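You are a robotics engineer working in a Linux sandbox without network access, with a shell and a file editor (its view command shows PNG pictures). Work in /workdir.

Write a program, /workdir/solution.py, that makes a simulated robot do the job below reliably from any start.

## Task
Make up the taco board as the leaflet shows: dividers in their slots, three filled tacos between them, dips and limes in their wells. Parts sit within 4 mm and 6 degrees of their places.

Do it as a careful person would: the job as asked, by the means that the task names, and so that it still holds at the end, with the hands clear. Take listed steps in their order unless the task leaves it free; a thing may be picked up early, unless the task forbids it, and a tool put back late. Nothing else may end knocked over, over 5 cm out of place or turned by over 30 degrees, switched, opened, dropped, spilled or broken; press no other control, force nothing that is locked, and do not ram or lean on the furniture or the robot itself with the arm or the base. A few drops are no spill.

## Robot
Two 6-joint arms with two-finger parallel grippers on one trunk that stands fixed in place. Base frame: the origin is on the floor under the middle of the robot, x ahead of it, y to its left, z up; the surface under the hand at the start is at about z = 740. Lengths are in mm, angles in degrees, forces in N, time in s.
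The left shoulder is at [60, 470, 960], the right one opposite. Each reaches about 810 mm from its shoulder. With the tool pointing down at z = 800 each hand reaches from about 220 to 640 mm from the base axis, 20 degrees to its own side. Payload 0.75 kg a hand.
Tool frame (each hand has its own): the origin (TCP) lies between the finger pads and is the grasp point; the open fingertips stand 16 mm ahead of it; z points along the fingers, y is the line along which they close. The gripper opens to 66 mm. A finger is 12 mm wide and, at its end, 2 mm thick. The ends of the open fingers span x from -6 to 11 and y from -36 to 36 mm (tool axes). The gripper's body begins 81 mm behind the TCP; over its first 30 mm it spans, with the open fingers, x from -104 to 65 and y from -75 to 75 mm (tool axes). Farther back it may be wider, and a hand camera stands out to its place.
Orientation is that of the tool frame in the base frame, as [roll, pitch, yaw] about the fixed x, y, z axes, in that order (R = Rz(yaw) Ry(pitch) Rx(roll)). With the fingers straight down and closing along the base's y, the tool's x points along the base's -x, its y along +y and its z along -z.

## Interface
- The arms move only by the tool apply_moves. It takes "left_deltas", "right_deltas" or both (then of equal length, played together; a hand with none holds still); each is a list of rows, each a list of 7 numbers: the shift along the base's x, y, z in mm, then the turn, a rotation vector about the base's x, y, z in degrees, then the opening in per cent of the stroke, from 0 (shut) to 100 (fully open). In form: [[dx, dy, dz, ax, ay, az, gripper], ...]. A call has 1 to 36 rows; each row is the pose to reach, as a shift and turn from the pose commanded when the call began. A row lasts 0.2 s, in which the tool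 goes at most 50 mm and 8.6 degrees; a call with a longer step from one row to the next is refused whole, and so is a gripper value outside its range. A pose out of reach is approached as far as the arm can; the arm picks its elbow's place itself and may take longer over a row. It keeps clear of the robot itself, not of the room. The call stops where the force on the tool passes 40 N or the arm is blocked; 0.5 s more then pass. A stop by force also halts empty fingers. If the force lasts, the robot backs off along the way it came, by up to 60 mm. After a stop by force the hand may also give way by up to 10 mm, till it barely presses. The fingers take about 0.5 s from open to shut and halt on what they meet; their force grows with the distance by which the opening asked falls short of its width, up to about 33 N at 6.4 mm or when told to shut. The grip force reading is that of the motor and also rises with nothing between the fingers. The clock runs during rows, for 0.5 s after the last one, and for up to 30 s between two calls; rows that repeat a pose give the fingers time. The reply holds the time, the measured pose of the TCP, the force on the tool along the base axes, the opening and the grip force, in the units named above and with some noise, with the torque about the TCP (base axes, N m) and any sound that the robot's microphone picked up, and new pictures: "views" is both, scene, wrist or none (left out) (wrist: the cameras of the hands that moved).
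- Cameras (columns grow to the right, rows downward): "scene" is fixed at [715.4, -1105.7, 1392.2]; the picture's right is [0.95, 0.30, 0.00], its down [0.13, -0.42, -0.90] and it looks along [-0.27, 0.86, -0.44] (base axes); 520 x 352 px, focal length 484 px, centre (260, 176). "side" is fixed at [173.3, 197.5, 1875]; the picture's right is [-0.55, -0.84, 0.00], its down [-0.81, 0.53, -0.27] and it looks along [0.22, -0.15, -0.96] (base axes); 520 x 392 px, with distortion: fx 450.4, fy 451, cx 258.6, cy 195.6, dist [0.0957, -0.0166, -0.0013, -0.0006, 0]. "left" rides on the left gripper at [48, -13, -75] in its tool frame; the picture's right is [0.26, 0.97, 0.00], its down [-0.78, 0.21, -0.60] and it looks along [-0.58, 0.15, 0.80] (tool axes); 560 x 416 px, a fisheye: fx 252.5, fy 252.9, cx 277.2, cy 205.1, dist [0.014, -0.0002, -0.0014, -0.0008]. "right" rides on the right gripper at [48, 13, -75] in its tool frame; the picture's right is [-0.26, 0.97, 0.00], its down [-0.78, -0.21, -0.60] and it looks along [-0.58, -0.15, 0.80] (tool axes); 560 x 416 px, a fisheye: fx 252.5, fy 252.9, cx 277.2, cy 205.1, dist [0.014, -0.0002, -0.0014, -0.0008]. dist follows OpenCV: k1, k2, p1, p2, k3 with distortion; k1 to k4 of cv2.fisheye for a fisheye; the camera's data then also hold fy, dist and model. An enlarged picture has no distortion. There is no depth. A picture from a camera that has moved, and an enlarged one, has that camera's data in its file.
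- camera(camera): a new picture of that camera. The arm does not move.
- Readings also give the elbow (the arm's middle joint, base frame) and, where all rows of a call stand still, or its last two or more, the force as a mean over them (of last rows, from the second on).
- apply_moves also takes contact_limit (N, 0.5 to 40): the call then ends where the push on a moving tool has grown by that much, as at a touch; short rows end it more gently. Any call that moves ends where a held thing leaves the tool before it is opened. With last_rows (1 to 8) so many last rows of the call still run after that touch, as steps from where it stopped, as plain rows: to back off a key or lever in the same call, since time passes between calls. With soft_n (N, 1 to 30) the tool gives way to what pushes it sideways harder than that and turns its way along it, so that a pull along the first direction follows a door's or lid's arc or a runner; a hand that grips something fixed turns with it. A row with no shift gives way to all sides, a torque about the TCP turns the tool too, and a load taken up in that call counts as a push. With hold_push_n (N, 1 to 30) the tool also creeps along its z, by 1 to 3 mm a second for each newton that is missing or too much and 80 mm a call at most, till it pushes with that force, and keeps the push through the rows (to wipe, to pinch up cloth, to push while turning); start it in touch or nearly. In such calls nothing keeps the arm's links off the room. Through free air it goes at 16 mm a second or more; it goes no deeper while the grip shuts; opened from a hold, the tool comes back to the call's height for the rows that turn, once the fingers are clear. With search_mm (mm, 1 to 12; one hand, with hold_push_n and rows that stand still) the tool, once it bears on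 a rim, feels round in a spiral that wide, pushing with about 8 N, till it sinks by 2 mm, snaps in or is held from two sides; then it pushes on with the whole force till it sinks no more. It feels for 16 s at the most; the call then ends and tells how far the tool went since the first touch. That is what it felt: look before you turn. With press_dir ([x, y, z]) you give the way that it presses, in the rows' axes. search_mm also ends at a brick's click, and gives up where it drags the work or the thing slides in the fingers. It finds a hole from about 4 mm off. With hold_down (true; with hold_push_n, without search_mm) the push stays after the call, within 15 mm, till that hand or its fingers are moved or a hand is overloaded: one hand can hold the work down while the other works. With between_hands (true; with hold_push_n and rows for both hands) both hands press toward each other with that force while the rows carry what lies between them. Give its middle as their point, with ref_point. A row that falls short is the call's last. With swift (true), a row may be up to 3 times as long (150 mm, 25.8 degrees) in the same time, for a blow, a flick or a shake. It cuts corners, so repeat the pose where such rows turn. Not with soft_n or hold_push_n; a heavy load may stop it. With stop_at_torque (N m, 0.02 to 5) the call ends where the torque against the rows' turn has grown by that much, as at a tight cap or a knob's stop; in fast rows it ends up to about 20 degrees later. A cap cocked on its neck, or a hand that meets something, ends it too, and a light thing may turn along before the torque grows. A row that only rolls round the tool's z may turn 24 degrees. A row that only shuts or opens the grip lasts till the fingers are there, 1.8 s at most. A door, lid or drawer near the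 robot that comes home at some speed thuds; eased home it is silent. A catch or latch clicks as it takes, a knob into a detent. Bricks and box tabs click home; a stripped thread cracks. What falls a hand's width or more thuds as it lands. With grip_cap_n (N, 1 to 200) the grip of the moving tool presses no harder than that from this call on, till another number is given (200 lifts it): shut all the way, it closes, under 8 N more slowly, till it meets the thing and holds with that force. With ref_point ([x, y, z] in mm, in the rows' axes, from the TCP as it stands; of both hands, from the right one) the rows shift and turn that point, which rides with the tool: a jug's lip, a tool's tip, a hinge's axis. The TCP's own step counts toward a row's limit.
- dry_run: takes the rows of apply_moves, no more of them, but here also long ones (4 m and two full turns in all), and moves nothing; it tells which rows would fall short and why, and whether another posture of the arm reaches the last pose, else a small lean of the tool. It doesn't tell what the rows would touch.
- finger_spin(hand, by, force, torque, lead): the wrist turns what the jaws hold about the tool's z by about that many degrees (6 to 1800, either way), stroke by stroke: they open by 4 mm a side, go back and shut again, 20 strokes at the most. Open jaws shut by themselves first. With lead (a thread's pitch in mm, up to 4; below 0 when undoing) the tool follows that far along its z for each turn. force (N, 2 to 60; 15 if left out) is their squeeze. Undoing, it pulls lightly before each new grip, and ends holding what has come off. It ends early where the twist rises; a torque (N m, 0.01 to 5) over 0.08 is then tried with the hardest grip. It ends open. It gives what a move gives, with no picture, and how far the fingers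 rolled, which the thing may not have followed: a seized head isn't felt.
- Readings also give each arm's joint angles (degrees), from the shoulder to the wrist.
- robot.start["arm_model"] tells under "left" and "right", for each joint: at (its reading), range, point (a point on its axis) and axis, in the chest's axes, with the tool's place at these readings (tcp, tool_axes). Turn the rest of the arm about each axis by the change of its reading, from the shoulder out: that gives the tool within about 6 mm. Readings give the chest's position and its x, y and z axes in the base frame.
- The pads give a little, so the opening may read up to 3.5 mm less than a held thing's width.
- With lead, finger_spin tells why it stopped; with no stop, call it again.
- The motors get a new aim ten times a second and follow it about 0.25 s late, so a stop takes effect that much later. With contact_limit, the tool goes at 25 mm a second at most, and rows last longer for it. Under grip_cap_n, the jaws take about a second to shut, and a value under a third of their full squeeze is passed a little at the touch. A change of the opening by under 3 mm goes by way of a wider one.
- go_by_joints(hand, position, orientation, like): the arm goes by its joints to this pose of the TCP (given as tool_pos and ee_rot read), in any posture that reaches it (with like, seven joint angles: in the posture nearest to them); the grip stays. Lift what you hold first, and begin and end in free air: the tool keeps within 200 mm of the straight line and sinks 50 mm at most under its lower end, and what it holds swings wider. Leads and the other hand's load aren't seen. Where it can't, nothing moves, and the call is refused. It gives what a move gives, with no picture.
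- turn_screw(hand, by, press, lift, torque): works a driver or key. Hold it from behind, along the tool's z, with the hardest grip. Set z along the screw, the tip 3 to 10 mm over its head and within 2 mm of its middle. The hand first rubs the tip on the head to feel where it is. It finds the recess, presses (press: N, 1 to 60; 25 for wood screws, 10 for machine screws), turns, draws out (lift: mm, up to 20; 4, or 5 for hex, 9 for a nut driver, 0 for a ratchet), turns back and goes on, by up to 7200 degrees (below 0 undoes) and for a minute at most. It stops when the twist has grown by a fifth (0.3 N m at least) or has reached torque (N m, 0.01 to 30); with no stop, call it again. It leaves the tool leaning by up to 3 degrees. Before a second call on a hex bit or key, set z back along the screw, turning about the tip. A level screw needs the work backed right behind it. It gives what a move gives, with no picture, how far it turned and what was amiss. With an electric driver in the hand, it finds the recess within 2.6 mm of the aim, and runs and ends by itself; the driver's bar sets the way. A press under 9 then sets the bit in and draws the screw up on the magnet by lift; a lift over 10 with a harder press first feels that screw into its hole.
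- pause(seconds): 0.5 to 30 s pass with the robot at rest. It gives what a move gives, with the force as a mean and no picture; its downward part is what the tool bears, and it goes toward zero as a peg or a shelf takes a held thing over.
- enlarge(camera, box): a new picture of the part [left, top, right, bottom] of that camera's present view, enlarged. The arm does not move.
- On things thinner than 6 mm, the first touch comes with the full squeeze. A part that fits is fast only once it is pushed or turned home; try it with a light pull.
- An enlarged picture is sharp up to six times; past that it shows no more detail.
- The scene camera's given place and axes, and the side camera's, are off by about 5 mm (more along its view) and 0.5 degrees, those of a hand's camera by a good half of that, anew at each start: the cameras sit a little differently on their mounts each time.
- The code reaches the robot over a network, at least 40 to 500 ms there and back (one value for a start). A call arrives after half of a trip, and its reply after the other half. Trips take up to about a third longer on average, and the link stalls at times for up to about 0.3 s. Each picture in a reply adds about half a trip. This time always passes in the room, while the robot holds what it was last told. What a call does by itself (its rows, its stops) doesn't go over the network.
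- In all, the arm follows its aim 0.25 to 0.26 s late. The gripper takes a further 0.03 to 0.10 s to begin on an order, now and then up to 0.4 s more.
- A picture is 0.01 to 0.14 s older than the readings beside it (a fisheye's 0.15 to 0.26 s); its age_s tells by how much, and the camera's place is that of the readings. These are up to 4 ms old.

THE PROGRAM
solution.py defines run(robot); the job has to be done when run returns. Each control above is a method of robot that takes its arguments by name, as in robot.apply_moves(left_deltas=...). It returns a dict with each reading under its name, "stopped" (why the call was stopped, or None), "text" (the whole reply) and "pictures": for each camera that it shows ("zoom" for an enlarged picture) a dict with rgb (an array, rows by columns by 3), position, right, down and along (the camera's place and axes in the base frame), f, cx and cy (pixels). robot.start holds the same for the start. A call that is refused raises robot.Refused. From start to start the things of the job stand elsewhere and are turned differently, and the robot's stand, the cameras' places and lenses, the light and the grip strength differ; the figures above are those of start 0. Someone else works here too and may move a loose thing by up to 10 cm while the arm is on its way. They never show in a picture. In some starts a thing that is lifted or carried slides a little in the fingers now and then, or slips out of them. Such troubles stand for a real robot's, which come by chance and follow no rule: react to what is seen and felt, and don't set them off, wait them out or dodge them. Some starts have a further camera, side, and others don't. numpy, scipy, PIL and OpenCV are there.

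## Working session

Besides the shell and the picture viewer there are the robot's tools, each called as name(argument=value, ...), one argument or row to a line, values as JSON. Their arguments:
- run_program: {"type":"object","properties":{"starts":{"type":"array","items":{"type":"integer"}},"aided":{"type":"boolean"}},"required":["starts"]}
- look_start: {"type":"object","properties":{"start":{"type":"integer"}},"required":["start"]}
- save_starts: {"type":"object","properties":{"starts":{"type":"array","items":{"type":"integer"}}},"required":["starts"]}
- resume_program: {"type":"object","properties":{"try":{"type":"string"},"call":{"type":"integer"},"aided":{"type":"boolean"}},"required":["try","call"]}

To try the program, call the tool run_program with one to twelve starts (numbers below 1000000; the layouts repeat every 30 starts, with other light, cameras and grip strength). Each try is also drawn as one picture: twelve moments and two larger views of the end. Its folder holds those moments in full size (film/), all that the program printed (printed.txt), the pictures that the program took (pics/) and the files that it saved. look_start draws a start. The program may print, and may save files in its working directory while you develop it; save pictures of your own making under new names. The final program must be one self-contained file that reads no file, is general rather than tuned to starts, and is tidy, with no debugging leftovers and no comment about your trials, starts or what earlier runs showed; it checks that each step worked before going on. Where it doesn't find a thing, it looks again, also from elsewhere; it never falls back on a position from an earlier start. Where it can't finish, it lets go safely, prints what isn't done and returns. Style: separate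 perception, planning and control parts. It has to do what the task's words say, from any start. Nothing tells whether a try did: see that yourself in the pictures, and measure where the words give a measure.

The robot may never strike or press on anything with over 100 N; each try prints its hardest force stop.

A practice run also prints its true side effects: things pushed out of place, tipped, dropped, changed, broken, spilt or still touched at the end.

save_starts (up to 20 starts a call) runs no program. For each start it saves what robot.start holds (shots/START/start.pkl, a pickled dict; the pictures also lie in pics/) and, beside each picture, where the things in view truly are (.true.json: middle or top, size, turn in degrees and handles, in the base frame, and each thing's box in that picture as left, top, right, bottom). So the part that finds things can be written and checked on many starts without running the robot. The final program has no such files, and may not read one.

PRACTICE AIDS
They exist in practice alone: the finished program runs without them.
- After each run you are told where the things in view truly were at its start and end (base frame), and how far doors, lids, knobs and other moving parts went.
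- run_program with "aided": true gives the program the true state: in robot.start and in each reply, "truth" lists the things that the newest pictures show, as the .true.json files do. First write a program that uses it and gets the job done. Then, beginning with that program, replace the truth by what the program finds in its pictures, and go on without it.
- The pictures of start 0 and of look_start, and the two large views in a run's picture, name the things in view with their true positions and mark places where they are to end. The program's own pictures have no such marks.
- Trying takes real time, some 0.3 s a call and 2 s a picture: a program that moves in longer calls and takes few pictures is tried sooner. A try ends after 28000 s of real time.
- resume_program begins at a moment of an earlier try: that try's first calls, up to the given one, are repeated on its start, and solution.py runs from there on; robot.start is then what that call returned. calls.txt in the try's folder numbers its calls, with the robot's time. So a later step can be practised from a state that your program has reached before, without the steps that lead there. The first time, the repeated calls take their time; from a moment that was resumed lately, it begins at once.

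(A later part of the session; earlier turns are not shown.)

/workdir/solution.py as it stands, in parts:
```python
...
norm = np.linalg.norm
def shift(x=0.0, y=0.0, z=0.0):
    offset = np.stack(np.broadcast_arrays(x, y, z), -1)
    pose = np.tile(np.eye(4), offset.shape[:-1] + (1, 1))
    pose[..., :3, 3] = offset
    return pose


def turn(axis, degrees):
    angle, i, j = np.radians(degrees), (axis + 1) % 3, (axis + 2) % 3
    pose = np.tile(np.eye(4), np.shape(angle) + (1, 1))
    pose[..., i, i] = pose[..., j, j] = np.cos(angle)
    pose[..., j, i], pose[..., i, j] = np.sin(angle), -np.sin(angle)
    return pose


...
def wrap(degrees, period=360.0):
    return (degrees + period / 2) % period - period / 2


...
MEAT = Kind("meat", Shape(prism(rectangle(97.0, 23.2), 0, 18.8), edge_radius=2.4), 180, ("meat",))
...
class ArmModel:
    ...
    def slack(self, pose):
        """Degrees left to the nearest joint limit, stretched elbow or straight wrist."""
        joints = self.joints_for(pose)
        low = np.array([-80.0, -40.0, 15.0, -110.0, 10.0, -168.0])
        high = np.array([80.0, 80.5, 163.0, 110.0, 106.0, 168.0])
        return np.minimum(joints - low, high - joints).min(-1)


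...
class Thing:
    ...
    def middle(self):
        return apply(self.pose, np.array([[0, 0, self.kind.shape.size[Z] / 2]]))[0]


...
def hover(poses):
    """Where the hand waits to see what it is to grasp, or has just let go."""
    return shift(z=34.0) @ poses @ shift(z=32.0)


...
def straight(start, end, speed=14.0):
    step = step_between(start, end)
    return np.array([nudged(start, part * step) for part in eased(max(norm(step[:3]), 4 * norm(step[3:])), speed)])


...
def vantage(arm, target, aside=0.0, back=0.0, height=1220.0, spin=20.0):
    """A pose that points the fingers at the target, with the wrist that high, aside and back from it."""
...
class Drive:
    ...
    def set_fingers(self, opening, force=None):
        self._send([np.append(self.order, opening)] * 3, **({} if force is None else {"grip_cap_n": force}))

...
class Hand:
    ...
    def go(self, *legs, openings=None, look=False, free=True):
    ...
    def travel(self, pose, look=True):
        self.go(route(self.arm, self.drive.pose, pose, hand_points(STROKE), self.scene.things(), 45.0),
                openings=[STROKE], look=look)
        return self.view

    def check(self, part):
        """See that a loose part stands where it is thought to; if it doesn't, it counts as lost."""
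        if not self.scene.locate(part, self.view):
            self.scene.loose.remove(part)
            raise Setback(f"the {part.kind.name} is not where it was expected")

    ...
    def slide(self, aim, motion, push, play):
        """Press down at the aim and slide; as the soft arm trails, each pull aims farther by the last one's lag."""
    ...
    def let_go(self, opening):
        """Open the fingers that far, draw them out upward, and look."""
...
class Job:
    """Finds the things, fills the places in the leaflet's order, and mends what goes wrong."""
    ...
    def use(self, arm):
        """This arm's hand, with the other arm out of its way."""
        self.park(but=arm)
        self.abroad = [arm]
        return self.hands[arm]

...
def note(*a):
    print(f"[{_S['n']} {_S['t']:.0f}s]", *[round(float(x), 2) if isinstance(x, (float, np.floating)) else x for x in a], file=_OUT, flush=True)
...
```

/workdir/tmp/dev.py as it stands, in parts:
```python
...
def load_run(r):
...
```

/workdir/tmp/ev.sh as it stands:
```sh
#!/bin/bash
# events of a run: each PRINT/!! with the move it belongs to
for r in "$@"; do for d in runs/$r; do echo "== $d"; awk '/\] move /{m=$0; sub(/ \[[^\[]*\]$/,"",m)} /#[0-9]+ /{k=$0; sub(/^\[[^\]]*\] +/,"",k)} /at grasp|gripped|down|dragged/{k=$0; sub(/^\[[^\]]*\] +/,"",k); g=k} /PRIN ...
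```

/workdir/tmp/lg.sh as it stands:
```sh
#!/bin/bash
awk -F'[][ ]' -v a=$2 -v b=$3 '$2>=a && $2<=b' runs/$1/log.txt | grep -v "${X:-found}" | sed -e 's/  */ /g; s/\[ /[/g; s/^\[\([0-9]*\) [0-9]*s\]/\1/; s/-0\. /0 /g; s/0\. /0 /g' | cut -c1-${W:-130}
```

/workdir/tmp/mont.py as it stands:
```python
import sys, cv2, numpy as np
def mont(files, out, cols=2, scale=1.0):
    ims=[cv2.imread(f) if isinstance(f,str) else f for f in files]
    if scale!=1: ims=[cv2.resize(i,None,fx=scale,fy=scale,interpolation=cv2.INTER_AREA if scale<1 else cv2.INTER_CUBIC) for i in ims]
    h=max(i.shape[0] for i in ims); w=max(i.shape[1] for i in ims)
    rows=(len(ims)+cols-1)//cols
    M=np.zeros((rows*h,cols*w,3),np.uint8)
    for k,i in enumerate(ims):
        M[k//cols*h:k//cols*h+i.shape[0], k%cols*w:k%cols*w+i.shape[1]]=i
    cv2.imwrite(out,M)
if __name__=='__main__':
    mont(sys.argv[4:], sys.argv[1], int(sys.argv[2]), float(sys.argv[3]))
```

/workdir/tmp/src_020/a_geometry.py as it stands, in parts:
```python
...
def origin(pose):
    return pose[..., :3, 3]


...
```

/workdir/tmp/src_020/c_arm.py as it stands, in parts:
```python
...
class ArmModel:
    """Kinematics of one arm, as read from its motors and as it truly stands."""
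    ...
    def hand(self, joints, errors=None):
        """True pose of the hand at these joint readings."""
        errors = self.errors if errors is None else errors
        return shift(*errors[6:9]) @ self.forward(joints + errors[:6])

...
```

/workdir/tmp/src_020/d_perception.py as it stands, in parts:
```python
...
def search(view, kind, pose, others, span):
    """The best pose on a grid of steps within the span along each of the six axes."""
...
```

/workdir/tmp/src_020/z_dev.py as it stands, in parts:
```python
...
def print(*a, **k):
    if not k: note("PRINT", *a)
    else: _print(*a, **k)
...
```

```bash
cd /workdir && cat > tmp/slip.py <<'EOF'
from dev import *
def show(r,n0,n1,name):
    st,V,S=load_run(r); print(r)
    last=None
    for n in sorted(V):
        if n0<=n<=n1 and V[n]['truth']:
            a=ArmModel(V[n]['side'],st); L=[(t['centre'],t['yaw'],t['size']) for t in V[n]['truth'] if t['name']==name]
            print('  ',n,origin(a.hand(V[n]['joints'])).round(),[l for l in L if last is None or l not in last]); last=(last or [])+L
show('020_start34',186,193,'cheese stick'); show('020_start48',170,175,'taco meat portion'); show('020_start48',312,317,'cheese stick'); show('020_start62',219,224,'cheese stick'); show('019_start33',126,131,'taco meat portion'); show('016_start42',232,239,'tomato slice')
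EOF
python3 tmp/slip.py 2>&1 | sed 's/\.0//g' | cut -c1-220; tmp/lg.sh 016_start90 340 400 | grep -E "move|PRINT|gripped|!!" | cut -c1-140
```

```text
020_start34
   186 [326.  58. 761.] [([541, 312, 793], -90, [24, 84, 12]), ([479, -84, 750], -90, [24, 84, 12]), ([328, 61, 746], -31, [24, 84, 12])]
   191 [367.  82. 901.] [([156, 69, 52], 16, [24, 84, 12])]
   192 [362.  89. 970.] []
   193 [360. 138. 989.] []
020_start48
   170 [ 564. -239.  771.] [([510, 196, 777], 88, [25, 99, 20]), ([651, -214, 750], -164, [25, 99, 20]), ([547, -240, 754], -90, [25, 99, 20])]
   173 [461. -74. 809.] [([540, -183, 774], -84, [25, 99, 20])]
   175 [473. -81. 881.] []
020_start48
   312 [ 429. -127.  764.] [([429, -128, 750], -90, [24, 84, 12]), ([384, -316, 750], -84, [24, 84, 12]), ([505, 201, 793], 84, [24, 84, 12])]
   315 [388. -36. 784.] [([418, -111, 750], -98, [24, 84, 12])]
   317 [390. -36. 862.] []
020_start62
   222 [ 465. -169.  780.] [([479, -128, 750], -90, [24, 84, 12]), ([460, -176, 750], 87, [24, 84, 12]), ([572, 207, 793], 88, [24, 84, 12])]
   224 [ 461. -171.  851.] []
019_start33
   129 [370. -70. 783.] [([656, -209, 750], -25, [25, 99, 20]), ([467, -188, 761], -1, [25, 99, 20]), ([435, 205, 777], 97, [25, 99, 20])]
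   131 [373. -75. 855.] []
016_start42
   232 [266. -54. 759.] [([267, -59, 746], 80, [25, 58, 12])]
   238 [277. -55. 931.] [([271, -53, 746], 79, [25, 58, 12])]
   239 [274. -56. 823.] []
340 move salsa dip right final 0.61 66.0 [576.2 -309.7 744. ] [519.2 -19.3 754.6] [0 0 -16.] [1.9 0 19. ]
344 gripped 52.0 [-1.8 -0.5 -1.8]
345 !! stopped in row 20 (right hand): the held thing left the tool; the commanded pose is now the measured one
348 PRINT Looking again: the right arm was held up on its way.
348 move salsa dip right final 0.64 66.0 [579.9 -176.3 744. ] [519.2 -19.3 754.6] [30 0 -16.] [1.7 1. 19. ]
350 PRINT Looking again: the right arm was held up on its way.
350 move salsa dip right final 0.75 66.0 [579.9 -176.3 744. ] [519.2 -19.3 754.6] [-15. 0 -16.] [1.9 -0.5 19. ]
352 PRINT Looking again: the right arm was held up on its way.
352 move salsa dip right final 0.78 66.0 [579.9 -176.3 744. ] [519.2 -19.3 754.6] [75. 0 -16.] [0.5 1.9 19. ]
354 PRINT Looking again: the right arm was held up on its way.
354 move salsa dip right final 1.24 66.0 [579.9 -176.3 744. ] [519.2 -19.3 754.6] [-45. 0 -16.] [1.4 -1.4 19. ]
356 !! right hand out of reach, approached as far as the arm can: row 5 (row 5: the arm is stretched; short by 8.0 mm and 0.0 degr
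356 PRINT Looking again: the right arm was held up on its way.
356 move salsa dip right final 1.3 66.0 [579.9 -176.3 744. ] [519.2 -19.3 754.6] [105. 0 -16.] [-0.5 1.9 19. ]
364 gripped 51.4 [-3. -2.5 -13.8]
370 PRINT Looking again: the right arm was held up on its way.
370 move salsa dip right final 1.77 66.0 [578.6 -172.2 744. ] [519.2 -19.3 754.6] [45. 0 -30.] [2.5 2.5 20.2]
374 gripped 51.9 [-0.1 -1.6 0.1]
379 PRINT Looking again: the board is not where it was.
383 move salsa dip right final 1.81 66.0 [579.9 -171.1 744. ] [515.9 25. 754. ] [0 0 -36.] [4.1 0 20.8]
388 gripped 51.8 [1.2 0.9 0.1]
389 !! stopped in row 12 (right hand): the held thing left the tool; the commanded pose is now the measured one
391 PRINT Looking again: the salsa dip slipped out of the fingers.
391 move salsa dip right final 0.95 66.0 [587.4 -166.1 744. ] [515.9 25. 754. ] [30 0 -24.] [2.5 1.4 19.6]
398 PRINT Looking again: the fingers missed the salsa dip.
398 move salsa dip right final 1.09 66.0 [587.7 -165.2 744. ] [515.9 25. 754. ] [-15. 0 -24.] [2.8 -0.7 19.6]
```

```bash
cd /workdir && for r in 016_start49 019_start49 020_start35 019_start90 016_start90; do echo $r; grep -A9 -E "\] move .* drag " runs/$r/log.txt | grep -vE "tray|settle|opened" | sed 's/  */ /g; s/\[ /[/g' | cut -c1-150 | head -9; done
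```

```text
016_start49
[136 564s] move meat right drag 7.59 8.0 [718.3 -179.5 740. ] [683.3 -240.1 740. ] [-90. 0. -41.] [-0. -4.5 22.7]
[137 570s] #87 locate meat [-0.8 0.2 -1.2 0. -0. 1.2] 0.34 0.95 1.0
[140 580s] touch [0.6 -0.2 1.5] way [-35.1 -59.8 0. ]
[141 582s] dragged [34.9 59.6 -0. ] 1.13
[142 587s] dragged [-2.6 2.7 0. ] 1.49
[143 592s] #88 locate meat [3.9 1.5 -1.1 -0. 0. -0.7] 0.31 0.89 1.0
[143 592s] move meat right relay 7.98 56.0 [680.3 -237.3 740. ] [352.6 128.1 764.4] [-145. 0. -36.] [-1. -0.7 11.9]
[144 598s] #89 locate meat [-0. -0.4 -0.8 -0. -0. -1.7] 0.4 0.8 1.0
[145 602s] #90 locate meat [-0.1 0.4 -0.9 0. -0. -1. ] 0.3 0.67 0.99
019_start49
[181 746s] move meat right drag 7.02 8.0 [717.6 -179.6 740. ] [602.6 19.6 740. ] [-75. 0. -46.] [1.1 -4. 23.1]
[182 752s] #100 locate meat [-0.3 -0.8 -0.3 0. -0. -1. ] 0.35 0.92 1.0
[185 762s] touch [1.1 0.7 2.6] way [-115.9 199.2 0. ]
[186 764s] dragged [115.7 -199.1 -0. ] 2.36
[188 779s] dragged [-5.6 -5.8 -0. ] -17.33
[189 785s] #101 locate meat [-0.4 -0.8 0. -0. -0. -1.2] 0.05 0.0 1.0
[189 785s] PRINT Looking again: the meat is not where it was expected.
[189 785s] found meat [726.4 -182.5 740. ] 114.06 1.22
[189 785s] PRINT Looking again: no meat is in sight and in reach.
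020_start35
019_start90
[282 958s] move tomato slice left drag 3.91 8.0 [613.4 68.1 740. ] [613.4 198.1 740. ] [45. 0. -30.] [3.7 3.7 15. ]
[283 965s] #202 locate tomato slice [-0.3 -0.2 -0. 0. 0. -1.3] 0.5 0.93 1.0
[286 974s] touch [1.7 -0.4 2.1] way [0.2 129.7 0. ]
[287 975s] dragged [-0.9 -129.1 -0. ] -1.02
[289 984s] dragged [-3.5 -3.7 -0. ] -0.83
[290 988s] #203 locate tomato slice [11.3 -1.3 -0.3 -0. 0. 5.9] 0.52 0.94 1.0
[290 988s] move tomato slice left carry-final 2.14 39.0 [611.1 186.9 740. ] [488.9 65.4 798.2] [-0. 0. -16.] [0.8 0. 4.8]
[291 992s] #204 locate tomato slice [-0.5 0.2 0.1 -0. 0. -0.7] 0.58 0.92 1.0
[293 997s] #205 locate tomato slice [0.5 -0.3 -0. -0. 0. 0.1] 0.47 0.85 1.0
016_start90
[289 987s] move tomato slice left drag 7.16 8.0 [613.2 68.8 740. ] [613.2 198.8 740. ] [45. 0. -30.] [3.7 3.7 15. ]
[290 994s] #218 locate tomato slice [0.4 0.6 -0.1 -0. 0. -0.8] 0.51 0.93 1.0
[293 1003s] touch [-0.5 -1. 1.8] way [-0.5 130.5 0. ]
[294 1004s] dragged [-0.8 -129.5 -0. ] -1.5
[296 1013s] dragged [-3.2 -3.8 -0. ] -1.49
[297 1018s] #219 locate tomato slice [9.5 -3.3 -0.5 -0. 0. 3.9] 0.36 0.94 1.0
[297 1018s] move tomato slice left final 2.1 39.0 [609.2 189.6 740. ] [489.7 65.2 798. ] [-0. 0. -16.] [0.8 0. 4.8]
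[298 1021s] #220 locate tomato slice [-0.7 0.4 -0.1 -0. 0. -0.3] 0.62 0.93 1.0
[299 1024s] #221 locate tomato slice [0.6 0.2 -0.5 -0. 0. 1. ] 0.55 0.85 1.0
```

```bash
cd /workdir && cat build.sh && cat > tmp/x_drag.py <<'EOF'

def _truth_meat(near):
    L = [t for t in (_S["truth"] or []) if t["name"] == "taco meat portion"]
    t = min(L, key=lambda t: norm(np.array(t["centre"][:2]) - near[:2])); return np.array([*t["centre"][:2], t["yaw"]])
def _exp(job):
    sc, arm = job.scene, job.arms[0]; hand = job.use(arm)
    part = max((p for p in sc.loose if p.kind is MEAT), key=lambda p: norm(p.middle[:2] - arm.shoulder[:2]))
    hand.travel(vantage(arm, part.middle, 0, 20, 1110)); hand.check(part)
    trials = [(46, 0, 90, 8, 3.5, 0), (46, 0, -90, 8, 3.5, 0), (46, 0, 90, 0, 3.5, 0), (46, 0, -90, 0, 3.5, 0), (46, 0, 90, 8, 1.5, 0), (46, 0, -90, 8, 7, 0),
              (46, 0, 90, 30, 3.5, 0), (46, 0, -90, 30, 3.5, 0), (52, 0, 90, 8, 3.5, 0), (52, 0, -90, 8, 3.5, 0), (46, 0, 90, 0, 3.5, 25), (46, 0, -90, 0, 3.5, 25), (46, 0, 90, 30, 3.5, 25), (46, 0, -90, 30, 3.5, 25),
              (52, 0, 180, 8, 3.5, 0), (46, 0, 0, 8, 3.5, 0), (46, 0, 180, 8, 3.5, 0), (41, 0, 90, 8, 3.5, 0), (41, 0, -90, 8, 3.5, 0), (36, 0, 90, 8, 3.5, 0), (36, 0, -90, 8, 3.5, 0), (41, 0, 180, 8, 3.5, 0), (30, 0, 90, 8, 3.5, 0), (30, 0, -90, 8, 3.5, 0)]
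    for lean, twist, way, opening, push, spin in trials:
        d = part.middle[:2] - arm.shoulder[:2]; b = np.degrees(np.arctan2(d[1], d[0]))
        aim = shift(*origin(part.pose) + [0, 0, 18.8]) @ turn(Z, b + twist) @ turn(Y, -lean) @ turn(Z, spin)
        aim = aim @ shift(6, (opening / 2 + 1) * np.sign(aim[Z, Y]) * (spin != 0))
        motion = shift(*turn(Z, b + way)[:2, X] * (25 if way % 180 else 18))
        if min(arm.slack(aim), arm.slack(motion @ aim)) < 0: note("TRIAL skip", lean, way); continue
        try:
            before = _truth_meat(part.middle)
            hand.travel(hover(aim), look=False); hand.drive.set_fingers(opening, 10.0); hand.go(straight(hand.drive.pose, shift(z=9) @ aim))
            hand.slide(aim, motion, push, 3.0); z = origin(hand.drive.pose)[Z] - origin(aim)[Z]; moved = origin(hand.drive.pose)[:2] - origin(aim)[:2]
            hand.let_go(opening); after = _truth_meat(part.middle)
            note("TRIAL", lean, twist, way, opening, push, spin, "R", norm(d), "hand", moved, z, "meat", after - before)
            part.pose = shift(*(after - before)[:2]) @ part.pose @ turn(Z, wrap((after - before)[2]))
        except Setback as s:
            note("TRIAL setback", s)
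    return False
Job.make_up = _exp
EOF
./build.sh && cat tmp/x_drag.py >> solution.py
```

```text
#!/bin/bash
cd /workdir
if [ "$1" = final ]; then cat src/[a-y]_*.py | grep -v '#DEV' > solution.py; else cat src/[a-z]_*.py > solution.py; fi
python3 -m py_compile solution.py && wc -l solution.py
2074 solution.py
```

run_program(
  starts=[49,62],
  aided=true,
)

```text
start 49: the program ran to its end; ended at 515 s after 142 calls; force stops 0; side effects: none; picture: runs/021_start49/film.png
truly, at the start (base frame, mm): taco board middle [429.0, 100.0, 752.0], turned -93.0 degrees; taco divider middle [359.0, 518.0, 766.0], turned -90.0 degrees; taco divider middle [359.0, 458.0, 766.0], turned -90.0 degrees; taco divider middle [359.0, 398.0, 766.0], turned -90.0 degrees; taco divider middle [359.0, 338.0, 766.0], turned -90.0 degrees; stand-up shell middle [480.0, 527.0, 774.0], turned -90.0 degrees; taco meat portion middle [562.0, -113.0, 754.0], turned 101.0 degrees; cheese stick middle [547.0, -181.0, 750.0], turned -90.0 degrees; tomato slice middle [271.0, 50.0, 746.0], turned -23.0 degrees; stand-up shell middle [584.0, 494.0, 774.0], turned 4.0 degrees; taco meat portion middle [710.0, -181.0, 750.0], turned 24.0 degrees; cheese stick middle [429.0, -184.0, 750.0], turned -90.0 degrees; avocado slice middle [340.0, -139.0, 750.0], turned 174.0 degrees; stand-up shell middle [497.0, 341.0, 774.0], turned 55.0 degrees; taco meat portion middle [541.0, -280.0, 754.0], turned 2.0 degrees; cheese stick middle [429.0, -240.0, 750.0], turned -90.0 degrees
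truly, at the end (base frame, mm): taco board middle [429.0, 100.0, 752.0], turned -93.0 degrees; taco divider middle [359.0, 518.0, 766.0], turned -90.0 degrees; taco divider middle [359.0, 458.0, 766.0], turned -90.0 degrees; taco divider middle [359.0, 398.0, 766.0], turned -90.0 degrees; taco divider middle [359.0, 338.0, 766.0], turned -90.0 degrees; stand-up shell middle [480.0, 527.0, 774.0], turned -90.0 degrees; taco meat portion middle [562.0, -113.0, 754.0], turned 101.0 degrees; cheese stick middle [547.0, -181.0, 750.0], turned -90.0 degrees; tomato slice middle [271.0, 50.0, 746.0], turned -23.0 degrees; stand-up shell middle [584.0, 494.0, 774.0], turned 4.0 degrees; taco meat portion middle [698.0, -189.0, 750.0], turned 23.0 degrees; cheese stick middle [429.0, -184.0, 750.0], turned -90.0 degrees; avocado slice middle [340.0, -139.0, 750.0], turned 174.0 degrees; stand-up shell middle [497.0, 341.0, 774.0], turned 55.0 degrees; taco meat portion middle [541.0, -280.0, 754.0], turned 2.0 degrees; cheese stick middle [429.0, -240.0, 750.0], turned -90.0 degrees

start 62: the program ran to its end; ended at 557 s after 180 calls; force stops 0; side effects: none; picture: runs/021_start62/film.png
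truly, at the start (base frame, mm): taco board middle [535.0, 106.0, 752.0], turned -91.0 degrees; taco divider middle [427.0, 501.0, 766.0], turned -74.0 degrees; taco divider middle [409.0, 458.0, 766.0], turned -90.0 degrees; taco divider middle [409.0, 398.0, 766.0], turned -90.0 degrees; taco divider middle [409.0, 338.0, 766.0], turned -90.0 degrees; stand-up shell middle [569.0, 513.0, 774.0], turned -90.0 degrees; taco meat portion middle [621.0, -135.0, 754.0], turned -92.0 degrees; cheese stick middle [479.0, -128.0, 750.0], turned -90.0 degrees; tomato slice middle [347.0, 98.0, 746.0], turned -149.0 degrees; stand-up shell middle [569.0, 428.0, 774.0], turned -90.0 degrees; taco meat portion middle [597.0, -184.0, 754.0], turned -90.0 degrees; cheese stick middle [460.0, -177.0, 750.0], turned 86.0 degrees; avocado slice middle [386.0, -209.0, 750.0], turned -176.0 degrees; stand-up shell middle [569.0, 343.0, 774.0], turned -90.0 degrees; taco meat portion middle [735.0, -248.0, 750.0], turned -172.0 degrees; cheese stick middle [479.0, -240.0, 750.0], turned -90.0 degrees
truly, at the end (base frame, mm): taco board middle [535.0, 106.0, 752.0], turned -91.0 degrees; taco divider middle [427.0, 501.0, 766.0], turned -74.0 degrees; taco divider middle [409.0, 458.0, 766.0], turned -90.0 degrees; taco divider middle [409.0, 398.0, 766.0], turned -90.0 degrees; taco divider middle [409.0, 338.0, 766.0], turned -90.0 degrees; stand-up shell middle [569.0, 513.0, 774.0], turned -90.0 degrees; taco meat portion middle [621.0, -135.0, 754.0], turned -92.0 degrees; cheese stick middle [479.0, -128.0, 750.0], turned -90.0 degrees; tomato slice middle [347.0, 98.0, 746.0], turned -149.0 degrees; stand-up shell middle [569.0, 428.0, 774.0], turned -90.0 degrees; taco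 meat portion middle [597.0, -184.0, 754.0], turned -90.0 degrees; cheese stick middle [460.0, -177.0, 750.0], turned 86.0 degrees; avocado slice middle [386.0, -209.0, 750.0], turned -176.0 degrees; stand-up shell middle [569.0, 343.0, 774.0], turned -90.0 degrees; taco meat portion middle [711.0, -253.0, 750.0], turned -167.0 degrees; cheese stick middle [479.0, -240.0, 750.0], turned -90.0 degrees
```

```bash
cd /workdir; for r in 49 62; do grep TRIAL runs/021_start$r/log.txt | grep -v skip | sed 's/.*TRIAL//; s/  */ /g; s/\[ /[/g'; echo; done
```

```text
 46 0 90 8 3.5 0 R 719.54 hand [-8.5 21.8] 1.85 meat [1. 0. 0.]
 46 0 -90 8 3.5 0 R 720.45 hand [10. -21.2] 1.87 meat [0. 0. 0.]
 46 0 90 0 3.5 0 R 720.45 hand [-7.8 22. ] 1.93 meat [0. 0. 0.]
 46 0 -90 0 3.5 0 R 720.45 hand [9.3 -22.5] 1.89 meat [0. 0. 0.]
 46 0 90 8 1.5 0 R 720.45 hand [-7.7 22.5] 1.97 meat [-1. 0. 0.]
 46 0 -90 8 7 0 R 719.54 hand [10.4 -21.8] 1.66 meat [0. 0. 0.]
 46 0 90 30 3.5 0 R 719.54 hand [-9.6 21.6] 1.82 meat [0. 0. 0.]
 46 0 -90 30 3.5 0 R 719.54 hand [10.3 -21.5] 1.73 meat [0. 0. 0.]
 46 0 90 0 3.5 25 R 719.54 hand [-9.6 22. ] 1.56 meat [1. 0. 0.]
 46 0 -90 0 3.5 25 R 720.45 hand [10.3 -22.1] 1.71 meat [0. 0. 0.]
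 46 0 90 30 3.5 25 R 720.45 hand [-9.4 22.3] 1.47 meat [0. 0. 0.]
 46 0 -90 30 3.5 25 R 720.45 hand [8.8 -20.9] 1.07 meat [0. 0. 0.]
 46 0 180 8 3.5 0 R 720.45 hand [-24. -9.9] -16.17 meat [0. 0. 0.]
 41 0 90 8 3.5 0 R 720.45 hand [-9.2 23.5] 1.67 meat [-10. 24. 0.]
 41 0 -90 8 3.5 0 R 721.45 hand [14.3 -23.4] 1.61 meat [13. -25. 0.]
 41 0 180 8 3.5 0 R 722.8 hand [-16.4 -7.4] 1.48 meat [-16. -7. -1.]

 46 0 90 8 3.5 0 R 710.83 hand [-8.4 23.9] 2.95 meat [0. 0. 0.]
 46 0 -90 8 3.5 0 R 710.83 hand [9.1 -23.4] 3.19 meat [0. 0. 0.]
 46 0 90 0 3.5 0 R 710.83 hand [-7. 23.5] 3.15 meat [0. 1. 0.]
 46 0 -90 0 3.5 0 R 711.16 hand [8.4 -23.2] 3.42 meat [0. -1. 0.]
 46 0 90 8 1.5 0 R 710.83 hand [-6.1 24.5] 3.33 meat [0. 1. 0.]
 46 0 -90 8 7 0 R 711.16 hand [7. -22.6] 2.72 meat [0. 0. 0.]
 46 0 90 30 3.5 0 R 711.16 hand [-7. 22.5] 3.07 meat [0. 0. 0.]
 46 0 -90 30 3.5 0 R 711.16 hand [8.2 -21.2] 3.36 meat [0. 0. 0.]
 46 0 90 0 3.5 25 R 711.16 hand [-6.5 23.1] 3.02 meat [0. 0. 0.]
 46 0 -90 0 3.5 25 R 711.16 hand [9.5 -21.7] 2.83 meat [0. 0. 0.]
 46 0 90 30 3.5 25 R 711.16 hand [-6.3 24.4] 2.63 meat [0. 0. 0.]
 46 0 -90 30 3.5 25 R 711.16 hand [9.3 -22.3] 2.97 meat [0. 0. 0.]
 46 0 0 8 3.5 0 R 711.16 hand [15.3 5.4] -2.91 meat [-8. -2. 4.]
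 46 0 180 8 3.5 0 R 702.94 hand [-21.4 -7. ] -7.78 meat [1. 0. 0.]
 41 0 90 8 3.5 0 R 703.88 hand [-9.2 27.2] 3.26 meat [-10. 27. 0.]
 41 0 -90 8 3.5 0 R 703.75 hand [9.7 -24.7] 3.04 meat [8. -26. 0.]
 36 0 90 8 3.5 0 R 702.32 hand [-9. 25.3] 2.98 meat [-9. 26. 1.]
 36 0 -90 8 3.5 0 R 702.82 hand [10.6 -26.6] 3.0 meat [8. -27. 0.]
 41 0 180 8 3.5 0 R 701.05 hand [-17.3 -4.5] 3.23 meat [-19. -5. 0.]
 30 0 90 8 3.5 0 R 681.46 hand [-7.7 24.6] 2.41 meat [-7. 25. 0.]
 30 0 -90 8 3.5 0 R 683.51 hand [11.2 -23. ] 2.9 meat [12. -24. 0.]
```

```bash
cd /workdir && grep -E "found" runs/020_start35/log.txt | grep -E "tomato" | cut -c1-120; cat tmp/q2.py; sed -n 80,90p tmp/dev.py | cut -c1-250; tmp/lg.sh 020_start48 67 100 | grep -vE "settle|tray|opened" | cut -c1-130 | head -42
```

```text
[37 180s] found tomato slice [ 369.1 -216.8  744. ] -89.86 1.06
from dev import *
def desc(m): return f"{m.part.kind.name} {m.arm.side} {m.manner+('-final' if m.final else '')} {m.cost:.1f} op{m.opening} {origin(m.part.pose).round()} -> {origin(m.goal).round()} {Rotation.from_matrix(m.grasp[:3,:3]).as_euler('ZXY',True).round()}"
if __name__=='__main__':
  for a in sys.argv[1:]:
    if '_' in a: st,V,S=load_run(a); print(a); continue
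    n=min(st['states'],key=lambda k:abs(k-int(a))); arms,sc=state_scene(st,n); P=Planner(arms,sc); pl=[p for p in sc.places if p not in sc.placed][0]
    for t in sc.loose: t.failures=[]
    for k in range(5):
        t0=time.time(); m=P.next_move(pl)
        if m is None: print(' ',n,'None',round(time.time()-t0)); break
        print(' ',n,desc(m),round(time.time()-t0),flush=True); m.part.pose=m.goal
        if m.final: break
def state_scene(st,n):
    s=st['states'][n]; arms=[]
    for side in('right','left'):
        a=ArmModel(side,dict(st,pictures={side:dict(position=[0,0,0],right=[1,0,0],down=[0,1,0],along=[0,0,1])})); a.errors,a.balance,a.nominal_mount,_=s['arms'][side]; arms.append(a)
    sc=Scene([p for x in leaflet_steps() for p in x]); T=lambda ts:[Thing(KN[k],p,f) for k,p,f in ts]
    sc.set_board(s['home']); sc.board.pose,sc.bare,sc.furniture,sc.loose=s['board'],s['bare'],T(s['furniture']),T(s['loose']); sc.placed={sc.places[i]:Thing(sc.places[i].kind,p) for i,p in s['placed'].items()}
    return arms,sc
def save_state(j): pass
67 #27 board board [5. -1.5 0.5 0 0 -0.9] 0.56 0.41 0.36
67 seat 0.77 [40.4 45.6 57.9]
67 #28 locate divider [0.4 0.1 -0.2 0 0 -0.4] 0.77 0.52 0.64
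67 RESULT divider [0 0.2 0.3 -0.2]
67 move divider left carry-final 1.24 32.0 [348.3 460.1 744. ] [501.5 29.9 754.4] [0 0 16.] [-1.9 0 23. ]
68 #29 locate divider [2.2 0.5 -0.1 0 0 0.2] 0.85 0.58 1.0
70 #30 locate divider [0.2 -0.1 -0.2 0 0 0 ] 0.81 0.53 1.0
71 at grasp [-0.5 0 -0.3] [-0.1 0.2 -0.1]
72 gripped 16.8 [-0.4 0.3 -0.8]
74 carried [2.8 -1.3 4.1] 17.2
74 #31 held-slid divider [1.4 0.4 -3.6 0.3 2.2 0.5] 0.36 0.25 0.62
74 #32 board board [4.7 -2.2 0.6 0 -0.1 -0.6] 0.57 0.51 0.27
75 #33 held-slid divider [-4.8 -1.1 -6.8 0.5 4.5 -1.4] 0.58 0.24 0.58
75 #34 board board [4.7 -2.7 0.8 0 -0.1 -0.4] 0.55 0.48 0.25
77 carried [-1.3 0.2 -1.5] 16.8
77 #35 held-slid divider [-1.7 0.5 -5.2 -0.9 4.3 0.9] 0.87 0.49 0.6
80 PRINT Looking again: the divider can't be placed as it is held.
80 move divider left carry-final 1.82 32.0 [347. 459.6 744. ] [501.8 29. 754.9] [0 0 -8.] [-10 0 22.4]
81 #36 locate divider [4. 0.7 -0.4 0 0 -0.1] 0.77 0.71 1.0
83 #37 locate divider [0.2 -0.2 -0.7 0 0 0 ] 0.76 0.58 1.0
85 at grasp [-1.4 0.2 -0.9] [0 0.1 0 ]
86 gripped 17.1 [-1.9 0.5 -1.1]
88 carried [0.5 -1.6 -0.3] 17.0
88 #38 held divider [0.1 -0.1 -0.4 0 0.2 0 ] 0.56 0.25 0.58
88 #39 board board [4.8 -2. 0.8 0 0 -0.4] 0.41 0.54 0.16
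89 #40 held divider [0 -0.1 0.1 -0.1 0 -0.1] 0.62 0.25 0.58
89 #41 board board [4.5 -2.1 0.6 0.1 0 -0.5] 0.46 0.48 0.16
92 above [-0.1 -0.7 1.1] [-0.2 -0.2 -0.1] drop -0.0
93 down [0.4 0.1 0.5] [0 -0.2 -0.3]
95 #42 board board [5.7 -2.1 0.8 0.1 0 -0.9] 0.57 0.35 0.34
95 seat 0.7 [44.6 44.5 49.6]
95 #43 locate divider [0.7 -0.3 0.1 0 0 -0.3] 0.7 0.48 0.64
95 RESULT divider [0 0 0 0.1]
95 move shell left carry-final 0.26 65.0 [508.7 519.4 744. ] [506.9 199.2 764.9] [0 0 -8.] [1.4 0 46.4]
96 #45 locate shell [0.4 -1.4 -0.9 0 0 -0.3] 0.62 0.93 1.0
98 #46 locate shell [0.2 -0.1 -1.7 0 0 0 ] 0.53 0.93 0.92
99 at grasp [0.1 0.9 -0.6] [0.2 0.2 0.2]
100 gripped 49.4 [-1.2 1. -1.7]
```

```bash
cd /workdir && tmp/lg.sh 020_start48 22 67 | grep -E "board|down|rubbed|held|move|above|carried" | cut -c1-130 | head -48; grep -c rubbed runs/020*/log.txt | tr '\n' ' '; grep "board board" runs/020_start48/log.txt | awk 'NR%8==0' | sed 's/  */ /g' | cut -c1-90
```

```text
27 move divider left carry-final 0.3 32.0 [360.1 349.8 744. ] [500 236. 754.] [0 0 0.] [0 0 22.]
33 carried [-2.9 1.5 -1.7] 17.0
33 #4 held divider [0.1 -0.1 -0.2 0 0.1 0.1] 0.64 0.26 0.6
33 #5 board board [-1.3 0.4 -0.5 0 0 -0.2] 0.61 0.48 0.17
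34 #6 held divider [0 0 -0.1 -0.1 0 0 ] 0.66 0.31 0.6
34 #7 board board [-1.2 0.3 -0.3 0 0 -0.2] 0.61 0.31 0.15
37 above [-1.1 -0.4 0.4] [0 0.1 0.1] drop 0.0
38 down [-1.4 -0.8 3. ] [-0.1 0 0 ]
39 rubbed [1. -1.4 3.1] [-0.1 -0.3 0 ]
40 #8 held-slid divider [1.9 -0.1 1.7 0 -6.4 -0.1] 0.69 0.29 0.6
40 #9 board board [0.3 0 -0.3 0.1 0.1 -0.6] 0.58 0.48 0.17
41 above [0.3 -0.6 1.8] [-0.1 -0.5 0.1] drop 0.0
42 down [-1.4 -0.6 3.4] [0.1 0.1 0.1]
43 rubbed [1.3 -1.1 2.9] [-0.1 -0.4 0 ]
45 #10 board board [1.6 -0.2 0 0 0 -0.9] 0.57 0.56 0.32
45 move divider left carry-final 0.33 32.0 [361.8 415.8 744. ] [501.9 167.2 754. ] [0 0 0.] [0 0 22.]
51 carried [-0.7 -0.5 -0.4] 16.9
51 #14 held-slid divider [-1.4 -0.1 -4.2 -0.2 2.5 0 ] 0.73 0.34 0.62
51 #15 board board [1.9 -0.5 0 0 0 -0.7] 0.51 0.47 0.25
52 #16 held divider [-0.1 0 0 0 0.1 0 ] 0.68 0.33 0.62
52 #17 board board [2.7 -0.7 0.1 0.1 0.1 -0.7] 0.53 0.39 0.23
52 above [0.1 -0.2 -0.1] [-0.1 0 0.1] drop 0.0
53 down [1.1 -0.7 6.8] [-0.2 -0.5 -0.2]
54 rubbed [1.7 -1.6 2.4] [-0.2 -0.4 -0.3]
56 #18 board board [4.7 -1.4 0.3 0 0 -1.2] 0.58 0.55 0.39
56 move divider left carry-final 0.47 32.0 [347.9 520.4 744. ] [503.1 97.9 754.3] [0 0 0.] [0 0 22.]
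63 carried [0.3 -0.5 -0.1] 17.0
63 #23 held-slid divider [-1.1 0 -4.4 -0.2 2.7 0.1] 0.73 0.29 0.62
63 #24 board board [4.7 -1.4 0.5 -0.1 0 -0.8] 0.46 0.37 0.23
64 #25 held divider [0 -0.1 0 -0.2 0 0 ] 0.7 0.28 0.63
64 #26 board board [4.5 -1.5 0.7 0 0 -0.7] 0.43 0.38 0.23
64 above [-0.3 0.2 -1.1] [-0.1 0.1 -0.3] drop 0.0
65 down [0.4 0 0 ] [0 -0.3 -0.4]
67 #27 board board [5. -1.5 0.5 0 0 -0.9] 0.56 0.41 0.36
67 move divider left carry-final 1.24 32.0 [348.3 460.1 744. ] [501.5 29.9 754.4] [0 0 16.] [-1.9 0 23. ]
runs/020_start34/log.txt:2 runs/020_start35/log.txt:3 runs/020_start39/log.txt:2 runs/020_start42/log.txt:0 runs/020_start48/log.txt:3 runs/020_start49/log.txt:1 runs/020_start54/log.txt:1 runs/020_start62/log.txt:0 [63 266s] #24 board board [ 4.7 -1.4 0.5 -0.1 -0. -0.8] 0.46 0.37 0.23
[101 403s] #48 board board [ 2.3 -0.7 0.6 0. -0. -0.5] 0.65 0.36 0.18
[130 494s] #71 board board [ 2.9 -1.9 0.9 0. -0. -0.1] 0.43 0.46 0.14
[210 805s] #109 board board [ 2.4 -1.2 0.8 -0. 0. -0.3] 0.5 0.17 0.13
[303 1184s] #157 board board [-1.3 0.3 -0. 0. 0. -0. ] 0.66 0.31 0.03
[379 1466s] #202 board board [0.1 0.7 0.6 0. 0. 0.2] 0.68 0.32 0.24
[413 1571s] #236 board board [-0.7 0.4 -0.2 -0. -0. -0.2] 0.77 0.12 0.22
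[476 1813s] #282 board board [ 0.5 0.1 0.2 0. -0. 0. ] 0.78 0.43 0.27
[513 1935s] #312 board board [ 0.1 -0.3 0.2 -0. -0. 0.1] 0.52 0.58 0.1
[531 2002s] #329 board board [ 0.7 -0.1 0.4 0. -0. 0.1] 0.66 0.17 0.36
[531 2002s] #345 board board [-0.2 -0.2 -0.1 0. -0. -0. ] 0.68 0.12 0.32
```

```bash
cd /workdir && for r in 34 35 39 49 54; do grep -E "\] move|rubbed|  down|seat|RESULT" runs/020_start$r/log.txt | grep -B1 -A2 rubbed | sed 's/  */ /g; s/\[ /[/g' | cut -c1-100 | grep -v "^--" | sed 's/ [0-9]*s\]//' | tr '\n' ';' ; echo; done; W=130 N=60 tmp/ev.sh '020_start48' | tail -n +17 | head -40
```

```text
[55 down [0.8 -1. 6.6] [-0.2 -0.4 -0.1];[56 rubbed [1.6 -1.5 0.7] [-0.1 -0.1 -0.1];[58 seat 0.66 [40.6 46.4 52.2];[58 RESULT divider [-0.4 -0.4 0.3 0.2];[68 down [2.3 0. 5.1] [-0.3 -0.5 -0.2];[69 rubbed [3. -0.5 4.8] [-0.3 -0.4 -0.1];[72 down [0.3 -0.6 0.3] [-0.1 -0.2 -0.1];[74 seat 0.75 [43.9 42.8 55.6];
[58 down [1. -1.4 8.4] [-0.1 -0.3 0.1];[59 rubbed [0.9 -1.5 0.1] [-0. -0.2 0.1];[61 seat 0.6 [38.4 43.7 46.7];[61 RESULT divider [0.2 -0.5 0.2 0.4];[70 down [1.6 -1.2 8.7] [-0.1 -0.7 -0. ];[71 rubbed [7.2 -1. 9.6] [-0.7 -1.3 0.2];[76 down [3.7 -0.7 9. ] [-0.2 -1. -0.1];[77 rubbed [1. -0.8 0.2] [-0. -0.1 -0.2];[79 seat 0.74 [32.6 44. 46.4];[79 RESULT divider [0.6 -0.7 -0.2 0.4];
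[49 down [1.4 -1.4 8.9] [-0.4 -0.4 -0.2];[50 rubbed [1.4 -1.8 0.4] [-0.3 -0.3 -0.4];[52 seat 0.66 [36.1 44.2 53.5];[52 RESULT divider [0.5 -0.7 -0.1 0.2];[86 down [2.4 3.8 9. ] [0.8 -1. -0.3];[87 rubbed [2.2 0.6 4.6] [0.3 -0.3 0.2];[90 down [0.9 -0.6 -0.4] [-0.2 -0.2 0. ];[92 seat 0.69 [31.1 34.9 37.5];
[35 down [-1.2 -0.8 2.8] [-0.1 0.1 -0.1];[36 rubbed [0.7 -1.3 2.5] [-0. -0.5 -0.2];[38 seat 0.66 [43.1 51.6 52.9];[38 RESULT divider [-0.4 -0.4 -0.1 -0.3];
[46 down [1.7 -0.8 3.1] [-0.3 -0.5 -0.2];[47 rubbed [1.6 -1. 2.7] [-0.1 -0.6 -0.3];[49 seat 0.67 [48.4 68.5 54.6];[49 RESULT divider [0.6 -0.5 -0.3 0. ];
[238 922s] move meat right carry 3.13 39.0 [540.5 -187. 744. ] [314. 80. 740.] [-0. 0. -16.]
 [239 927s] the meat stands otherwise than expected. <#122 locate meat [-0.1 6.9 0. 0. 0. -9.1] 0.29 0.55 0.63>
[239 927s] move meat right carry 3.15 39.0 [538.4 -180.5 744. ] [314. 80. 740.] [-0. 0. -16.]
 [240 932s] the meat stands otherwise than expected. <#123 locate meat [0.2 -4.3 0.1 0. -0. 7. ] 0.33 0.68 0.66>
[240 932s] move meat right carry 3.13 39.0 [539.2 -184.7 744. ] [314. 80. 740.] [-0. 0. -16.]
 [241 936s] the meat stands otherwise than expected. <#124 locate meat [0.4 3.4 0. -0. 0. -6.1] 0.28 0.59 0.62>
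[241 936s] move meat right carry 3.15 39.0 [538.7 -181.4 744. ] [314. 80. 740.] [-0. 0. -16.]
 [244 947s] the meat is not where it was expected. <#126 locate meat [2.3 -5.3 -0.3 -0. 0. 9.2] 0.19 0.35 0.73>
[257 1000s] move meat left carry-final 2.48 39.0 [314.3 77. 740. ] [502. 64.4 767.7] [180. 0. -8.]
 [270 1048s] the board is not where it was. <#135 held meat [-0.7 0. -0.1 0.1 -0.2 -0. ] 0.43 0.75 0.74>
[309 1202s] move cheese right carry 2.12 38.0 [427.2 -123.8 744. ] [282. 80. 740.] [-0. 0. -8.]
 [315 1224s] !! stopped in row 21 (right hand): the held thing left the tool; the commanded pose is now the measured one <gripped 
 [317 1230s] the cheese slipped out of the fingers. <gripped 23.4 [1.3 -0. -0.1]>
[442 1680s] move tomato slice right carry 3.51 34.0 [450.8 -435.9 740. ] [298. 96. 740.] [180. 0. -30.]
 [449 1708s] the fingers missed the tomato slice. <gripped 30.5 [0. 0.6 0.3]>
[517 1948s] move cream dip right carry-final 0.33 66.0 [473.8 -185.4 744. ] [388.8 -5.5 755. ] [30. 0. -8.]
 [532 2006s] The taco board is made up. <#352 locate cream dip [0.2 -0.1 0.2 -0. 0. -0. ] 0.7 0.74 0.72>
 [532 2006s] end; wall 3155.47 cpu 130.79 <#352 locate cream dip [0.2 -0.1 0.2 -0. 0. -0. ] 0.7 0.74 0.72>
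```

```bash
cd /workdir && tmp/lg.sh 020_start48 244 272 | grep -vE "settle|tray" | cut -c1-130 | head -30; python3 - <<'EOF'
import sys; sys.path.insert(0,'tmp')
from dev import *
st,V,S=load_run('020_start48'); last=[]
for n in sorted(V):
    if 170<n<310 and V[n]['truth']:
        L=[(t['name'][5:9],t['centre'],t['yaw']) for t in V[n]['truth'] if t['name'] in('taco board','taco meat portion')]; N=[l for l in L if l not in last]; last+=L
        if N: print(n,str(N).replace('.0',''))
EOF
```

```text
244 #126 locate meat [2.3 -5.3 -0.3 0 0 9.2] 0.19 0.35 0.73
244 PRINT Looking again: the meat is not where it was expected.
246 move meat right carry 3.16 39.0 [536.9 -178.6 744. ] [314. 80 740.] [0 0 -16.] [0.6 0 10.8]
247 #127 locate meat [1.2 -1.2 0 0 0 3.1] 0.38 0.62 0.66
249 #128 locate meat [2.5 2.1 -0.1 0 0 -2. ] 0.26 0.4 0.63
251 at grasp [-0.5 -0.2 -0.1] [-0.2 0.2 0.1]
252 gripped 24.3 [0.2 -0.5 -1.2]
253 carried [-0.5 1.2 0.3] 24.5
253 #129 held meat [0.4 0.3 0 0 0 1.1] 0.15 0.11 0.68
255 opened 34.6 [-0.2 -0.3 -0.7]
256 #130 locate meat [-3.3 0.4 0.4 0 0 -6.8] 0.48 0.87 1.0
257 move meat left carry-final 2.48 39.0 [314.3 77. 740 ] [502. 64.4 767.7] [180 0 -8.] [-0.3 0 10.4]
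258 #131 locate meat [-3.5 -0.1 0.2 0 0 0.1] 0.49 0.92 1.0
260 #132 locate meat [0.4 0.4 0.7 0 0 -0.1] 0.42 0.86 1.0
262 at grasp [0.3 0.2 0.7] [0 0.3 0.2]
263 gripped 24.2 [-0.2 -0.1 0.4]
265 carried [-0.4 0.5 -1.9] 24.2
265 #133 held-slid meat [1.1 0.4 -1.7 0.1 -1.3 0.3] 0.51 0.86 0.71
265 #134 board board [0 0 -0.1 0 0 0 ] 0.08 0.39 0.15
267 carried [0.3 -2.4 1.6] 24.2
267 #135 held meat [-0.7 0 -0.1 0.1 -0.2 0 ] 0.43 0.75 0.74
269 opened 35.2 [-1. 2.2 -2.5]
270 PRINT Looking again: the board is not where it was.
272 move meat left carry-final 2.93 34.0 [315.9 75.8 740 ] [488.2 71.6 766.9] [180 0 0.] [0 0 10.]
173 [('boar', [474, 95, 752], -92), ('meat', [510, 196, 777], 88), ('meat', [651, -214, 750], -164), ('meat', [540, -183, 774], -84)]
197 [('meat', [316, 76, 767], -180)]
200 [('meat', [316, 74, 750], -180)]
210 [('meat', [507, 129, 850], -92)]
211 [('meat', [507, 128, 821], -91)]
216 [('meat', [505, 129, 777], -92)]
235 [('meat', [540, -183, 773], -84)]
253 [('boar', [462, 105, 752], -96), ('meat', [506, 202, 777], 84), ('meat', [497, 136, 777], -95), ('meat', [315, 74, 792], -6)]
256 [('meat', [317, 74, 750], -7)]
265 [('meat', [503, 61, 849], 89)]
267 [('meat', [318, 74, 778], -7)]
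270 [('meat', [319, 76, 750], -7)]
281 [('meat', [490, 69, 852], 84)]
282 [('meat', [491, 69, 820], 85)]
285 [('meat', [491, 69, 777], 86)]
```

```bash
cd /workdir && cat > tmp/sl.py <<'EOF'
import re,glob,sys
for f in sorted(glob.glob('runs/019*/log.txt')+glob.glob('runs/020*/log.txt')):
    o=[];L=open(f).read().splitlines(); g=0
    for i,l in enumerate(L):
        if ' gripped ' in l: g=float(l.split('[')[-1].strip(']').split()[2])
        if ' carried ' in l and 'held' in L[i+1]:
            m=re.search(r'held(-slid)? (\w+).*?\[(.*?)\]',L[i+1]); v=list(map(float,m[3].split())); o.append(f'{m[2][0] if m[2]!="cream" and m[2]!="salsa" else "u"}{v[2]:.0f}'.replace('-0','0'))
        if 'left the tool' in l: o.append('XX')
    print(f[5:16].replace('start',''),' '.join(o))
EOF
python3 tmp/sl.py
```

```text
019_33 d1 d1 d-5 d1 s1 s0 s0 m0 m0 XX m0 m0 m-2 c0 c0 c0 c0 c0 t0 t0 a0 a1 t0 t0 l0 l-1 u0 u-1
019_34 d0 d0 d0 d0 s-2 s-2 s-2 m1 m1 m0 m-4 m0 c2 c2 c1 c2 c1 t0 a1 t0 t0 l0 l0 l1 u0 u1
019_37 d0 d0 d0 d1 d0 s-1 s-2 s-1 m0 m0 m0 m0 m0 c0 c0 c0 t0 t0 a0 a2 t0 l-1 l0 u2 u1
019_39 d1 d0 d0 d1 d-5 s1 s0 s-4 m0 m-1 m0 m-1 m1 c0 c-1 c1 c-1 c-1 t0 t-2 a0 a0 t0 t0 l0 l-1 u0 u2
019_42 d0 d0 d0 d-3 s-2 s-1 s1 m0 m0 m0 m0 m-2 m-1 c1 c0 c1 c0 c0 t0 a0 a0 t0 t0 l4 l4 u0 u2
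019_49 d0 d0 d0 d0 s-1 s-1 s-1 m0 m0 m0 m0
019_57 d0 d0 d0 d0 s-2 s-1 s-2 m0 m0 m1 m0 m1 m0 c1 c1 c1 t0 a4 a1 t4 t0 l0 l0 l0 u5 u0 u5 u0 u2 u4
019_90 d0 d0 d0 d0 d0 d0 s-2 s-1 s0 m-1 m0 m1 m0 m1 c1 c1 c1 c0 t1 t1 a0 a0 t0 l0 l0 u0 u2
020_34 d0 d0 d-9 d0 s-2 s-2 s-2 m0 m0 m-1 m1 m0 c1 c3 XX c3 c1
020_35 d0 d0 d0 d0 d1 s2 s0 s0 m-2 m-1 m-4 m-1 m-5 m-2 c-1 c-1 c0 c-1 c-2 t0 t-2 a-1
020_39 d0 d-4 d1 d0 d0 s4 s0 s-4 m0 m-2 m0 m-1 m1 c0 c-1 c-1 c-1 c0 t0 t-4 a0 a0 t0 t-3 l0 l-2 u0 u2
020_42 d0 d0 d0 d0 s-1 s-1 s-1 m1 m0 m2 m0 m1 m0 c2 c0 c2 c0 c0 t0 a4 a0 t0 t0 l0 l2 u3 u3
020_48 d0 d-4 d-4 d-4 d-5 d0 s-2 s-3 s-2 m0 m1 XX m0 m0 m0 m-2 m0 m0 c1 c0 XX c1 c1 c1 c1 t0 a0 a0 t0 t0 l0 l0 u2 u2
020_49 d0 d0 d0 d0 s-1 s-1 s-1 m1 m0 m0 m0
020_54 d0 d-1 d0 d0 s4 s-1 s-1 m0 m0 m0 m0
020_62 d0 d0 d0 d0 s-1 s0 s-2 m0 m-2 m0 m0 m-2 m-1 c2 c-1 XX c2 c-1 c1 c0 t0 a0 a-1 t3 t-4 l-1 l-1 l1 u0 u4
```

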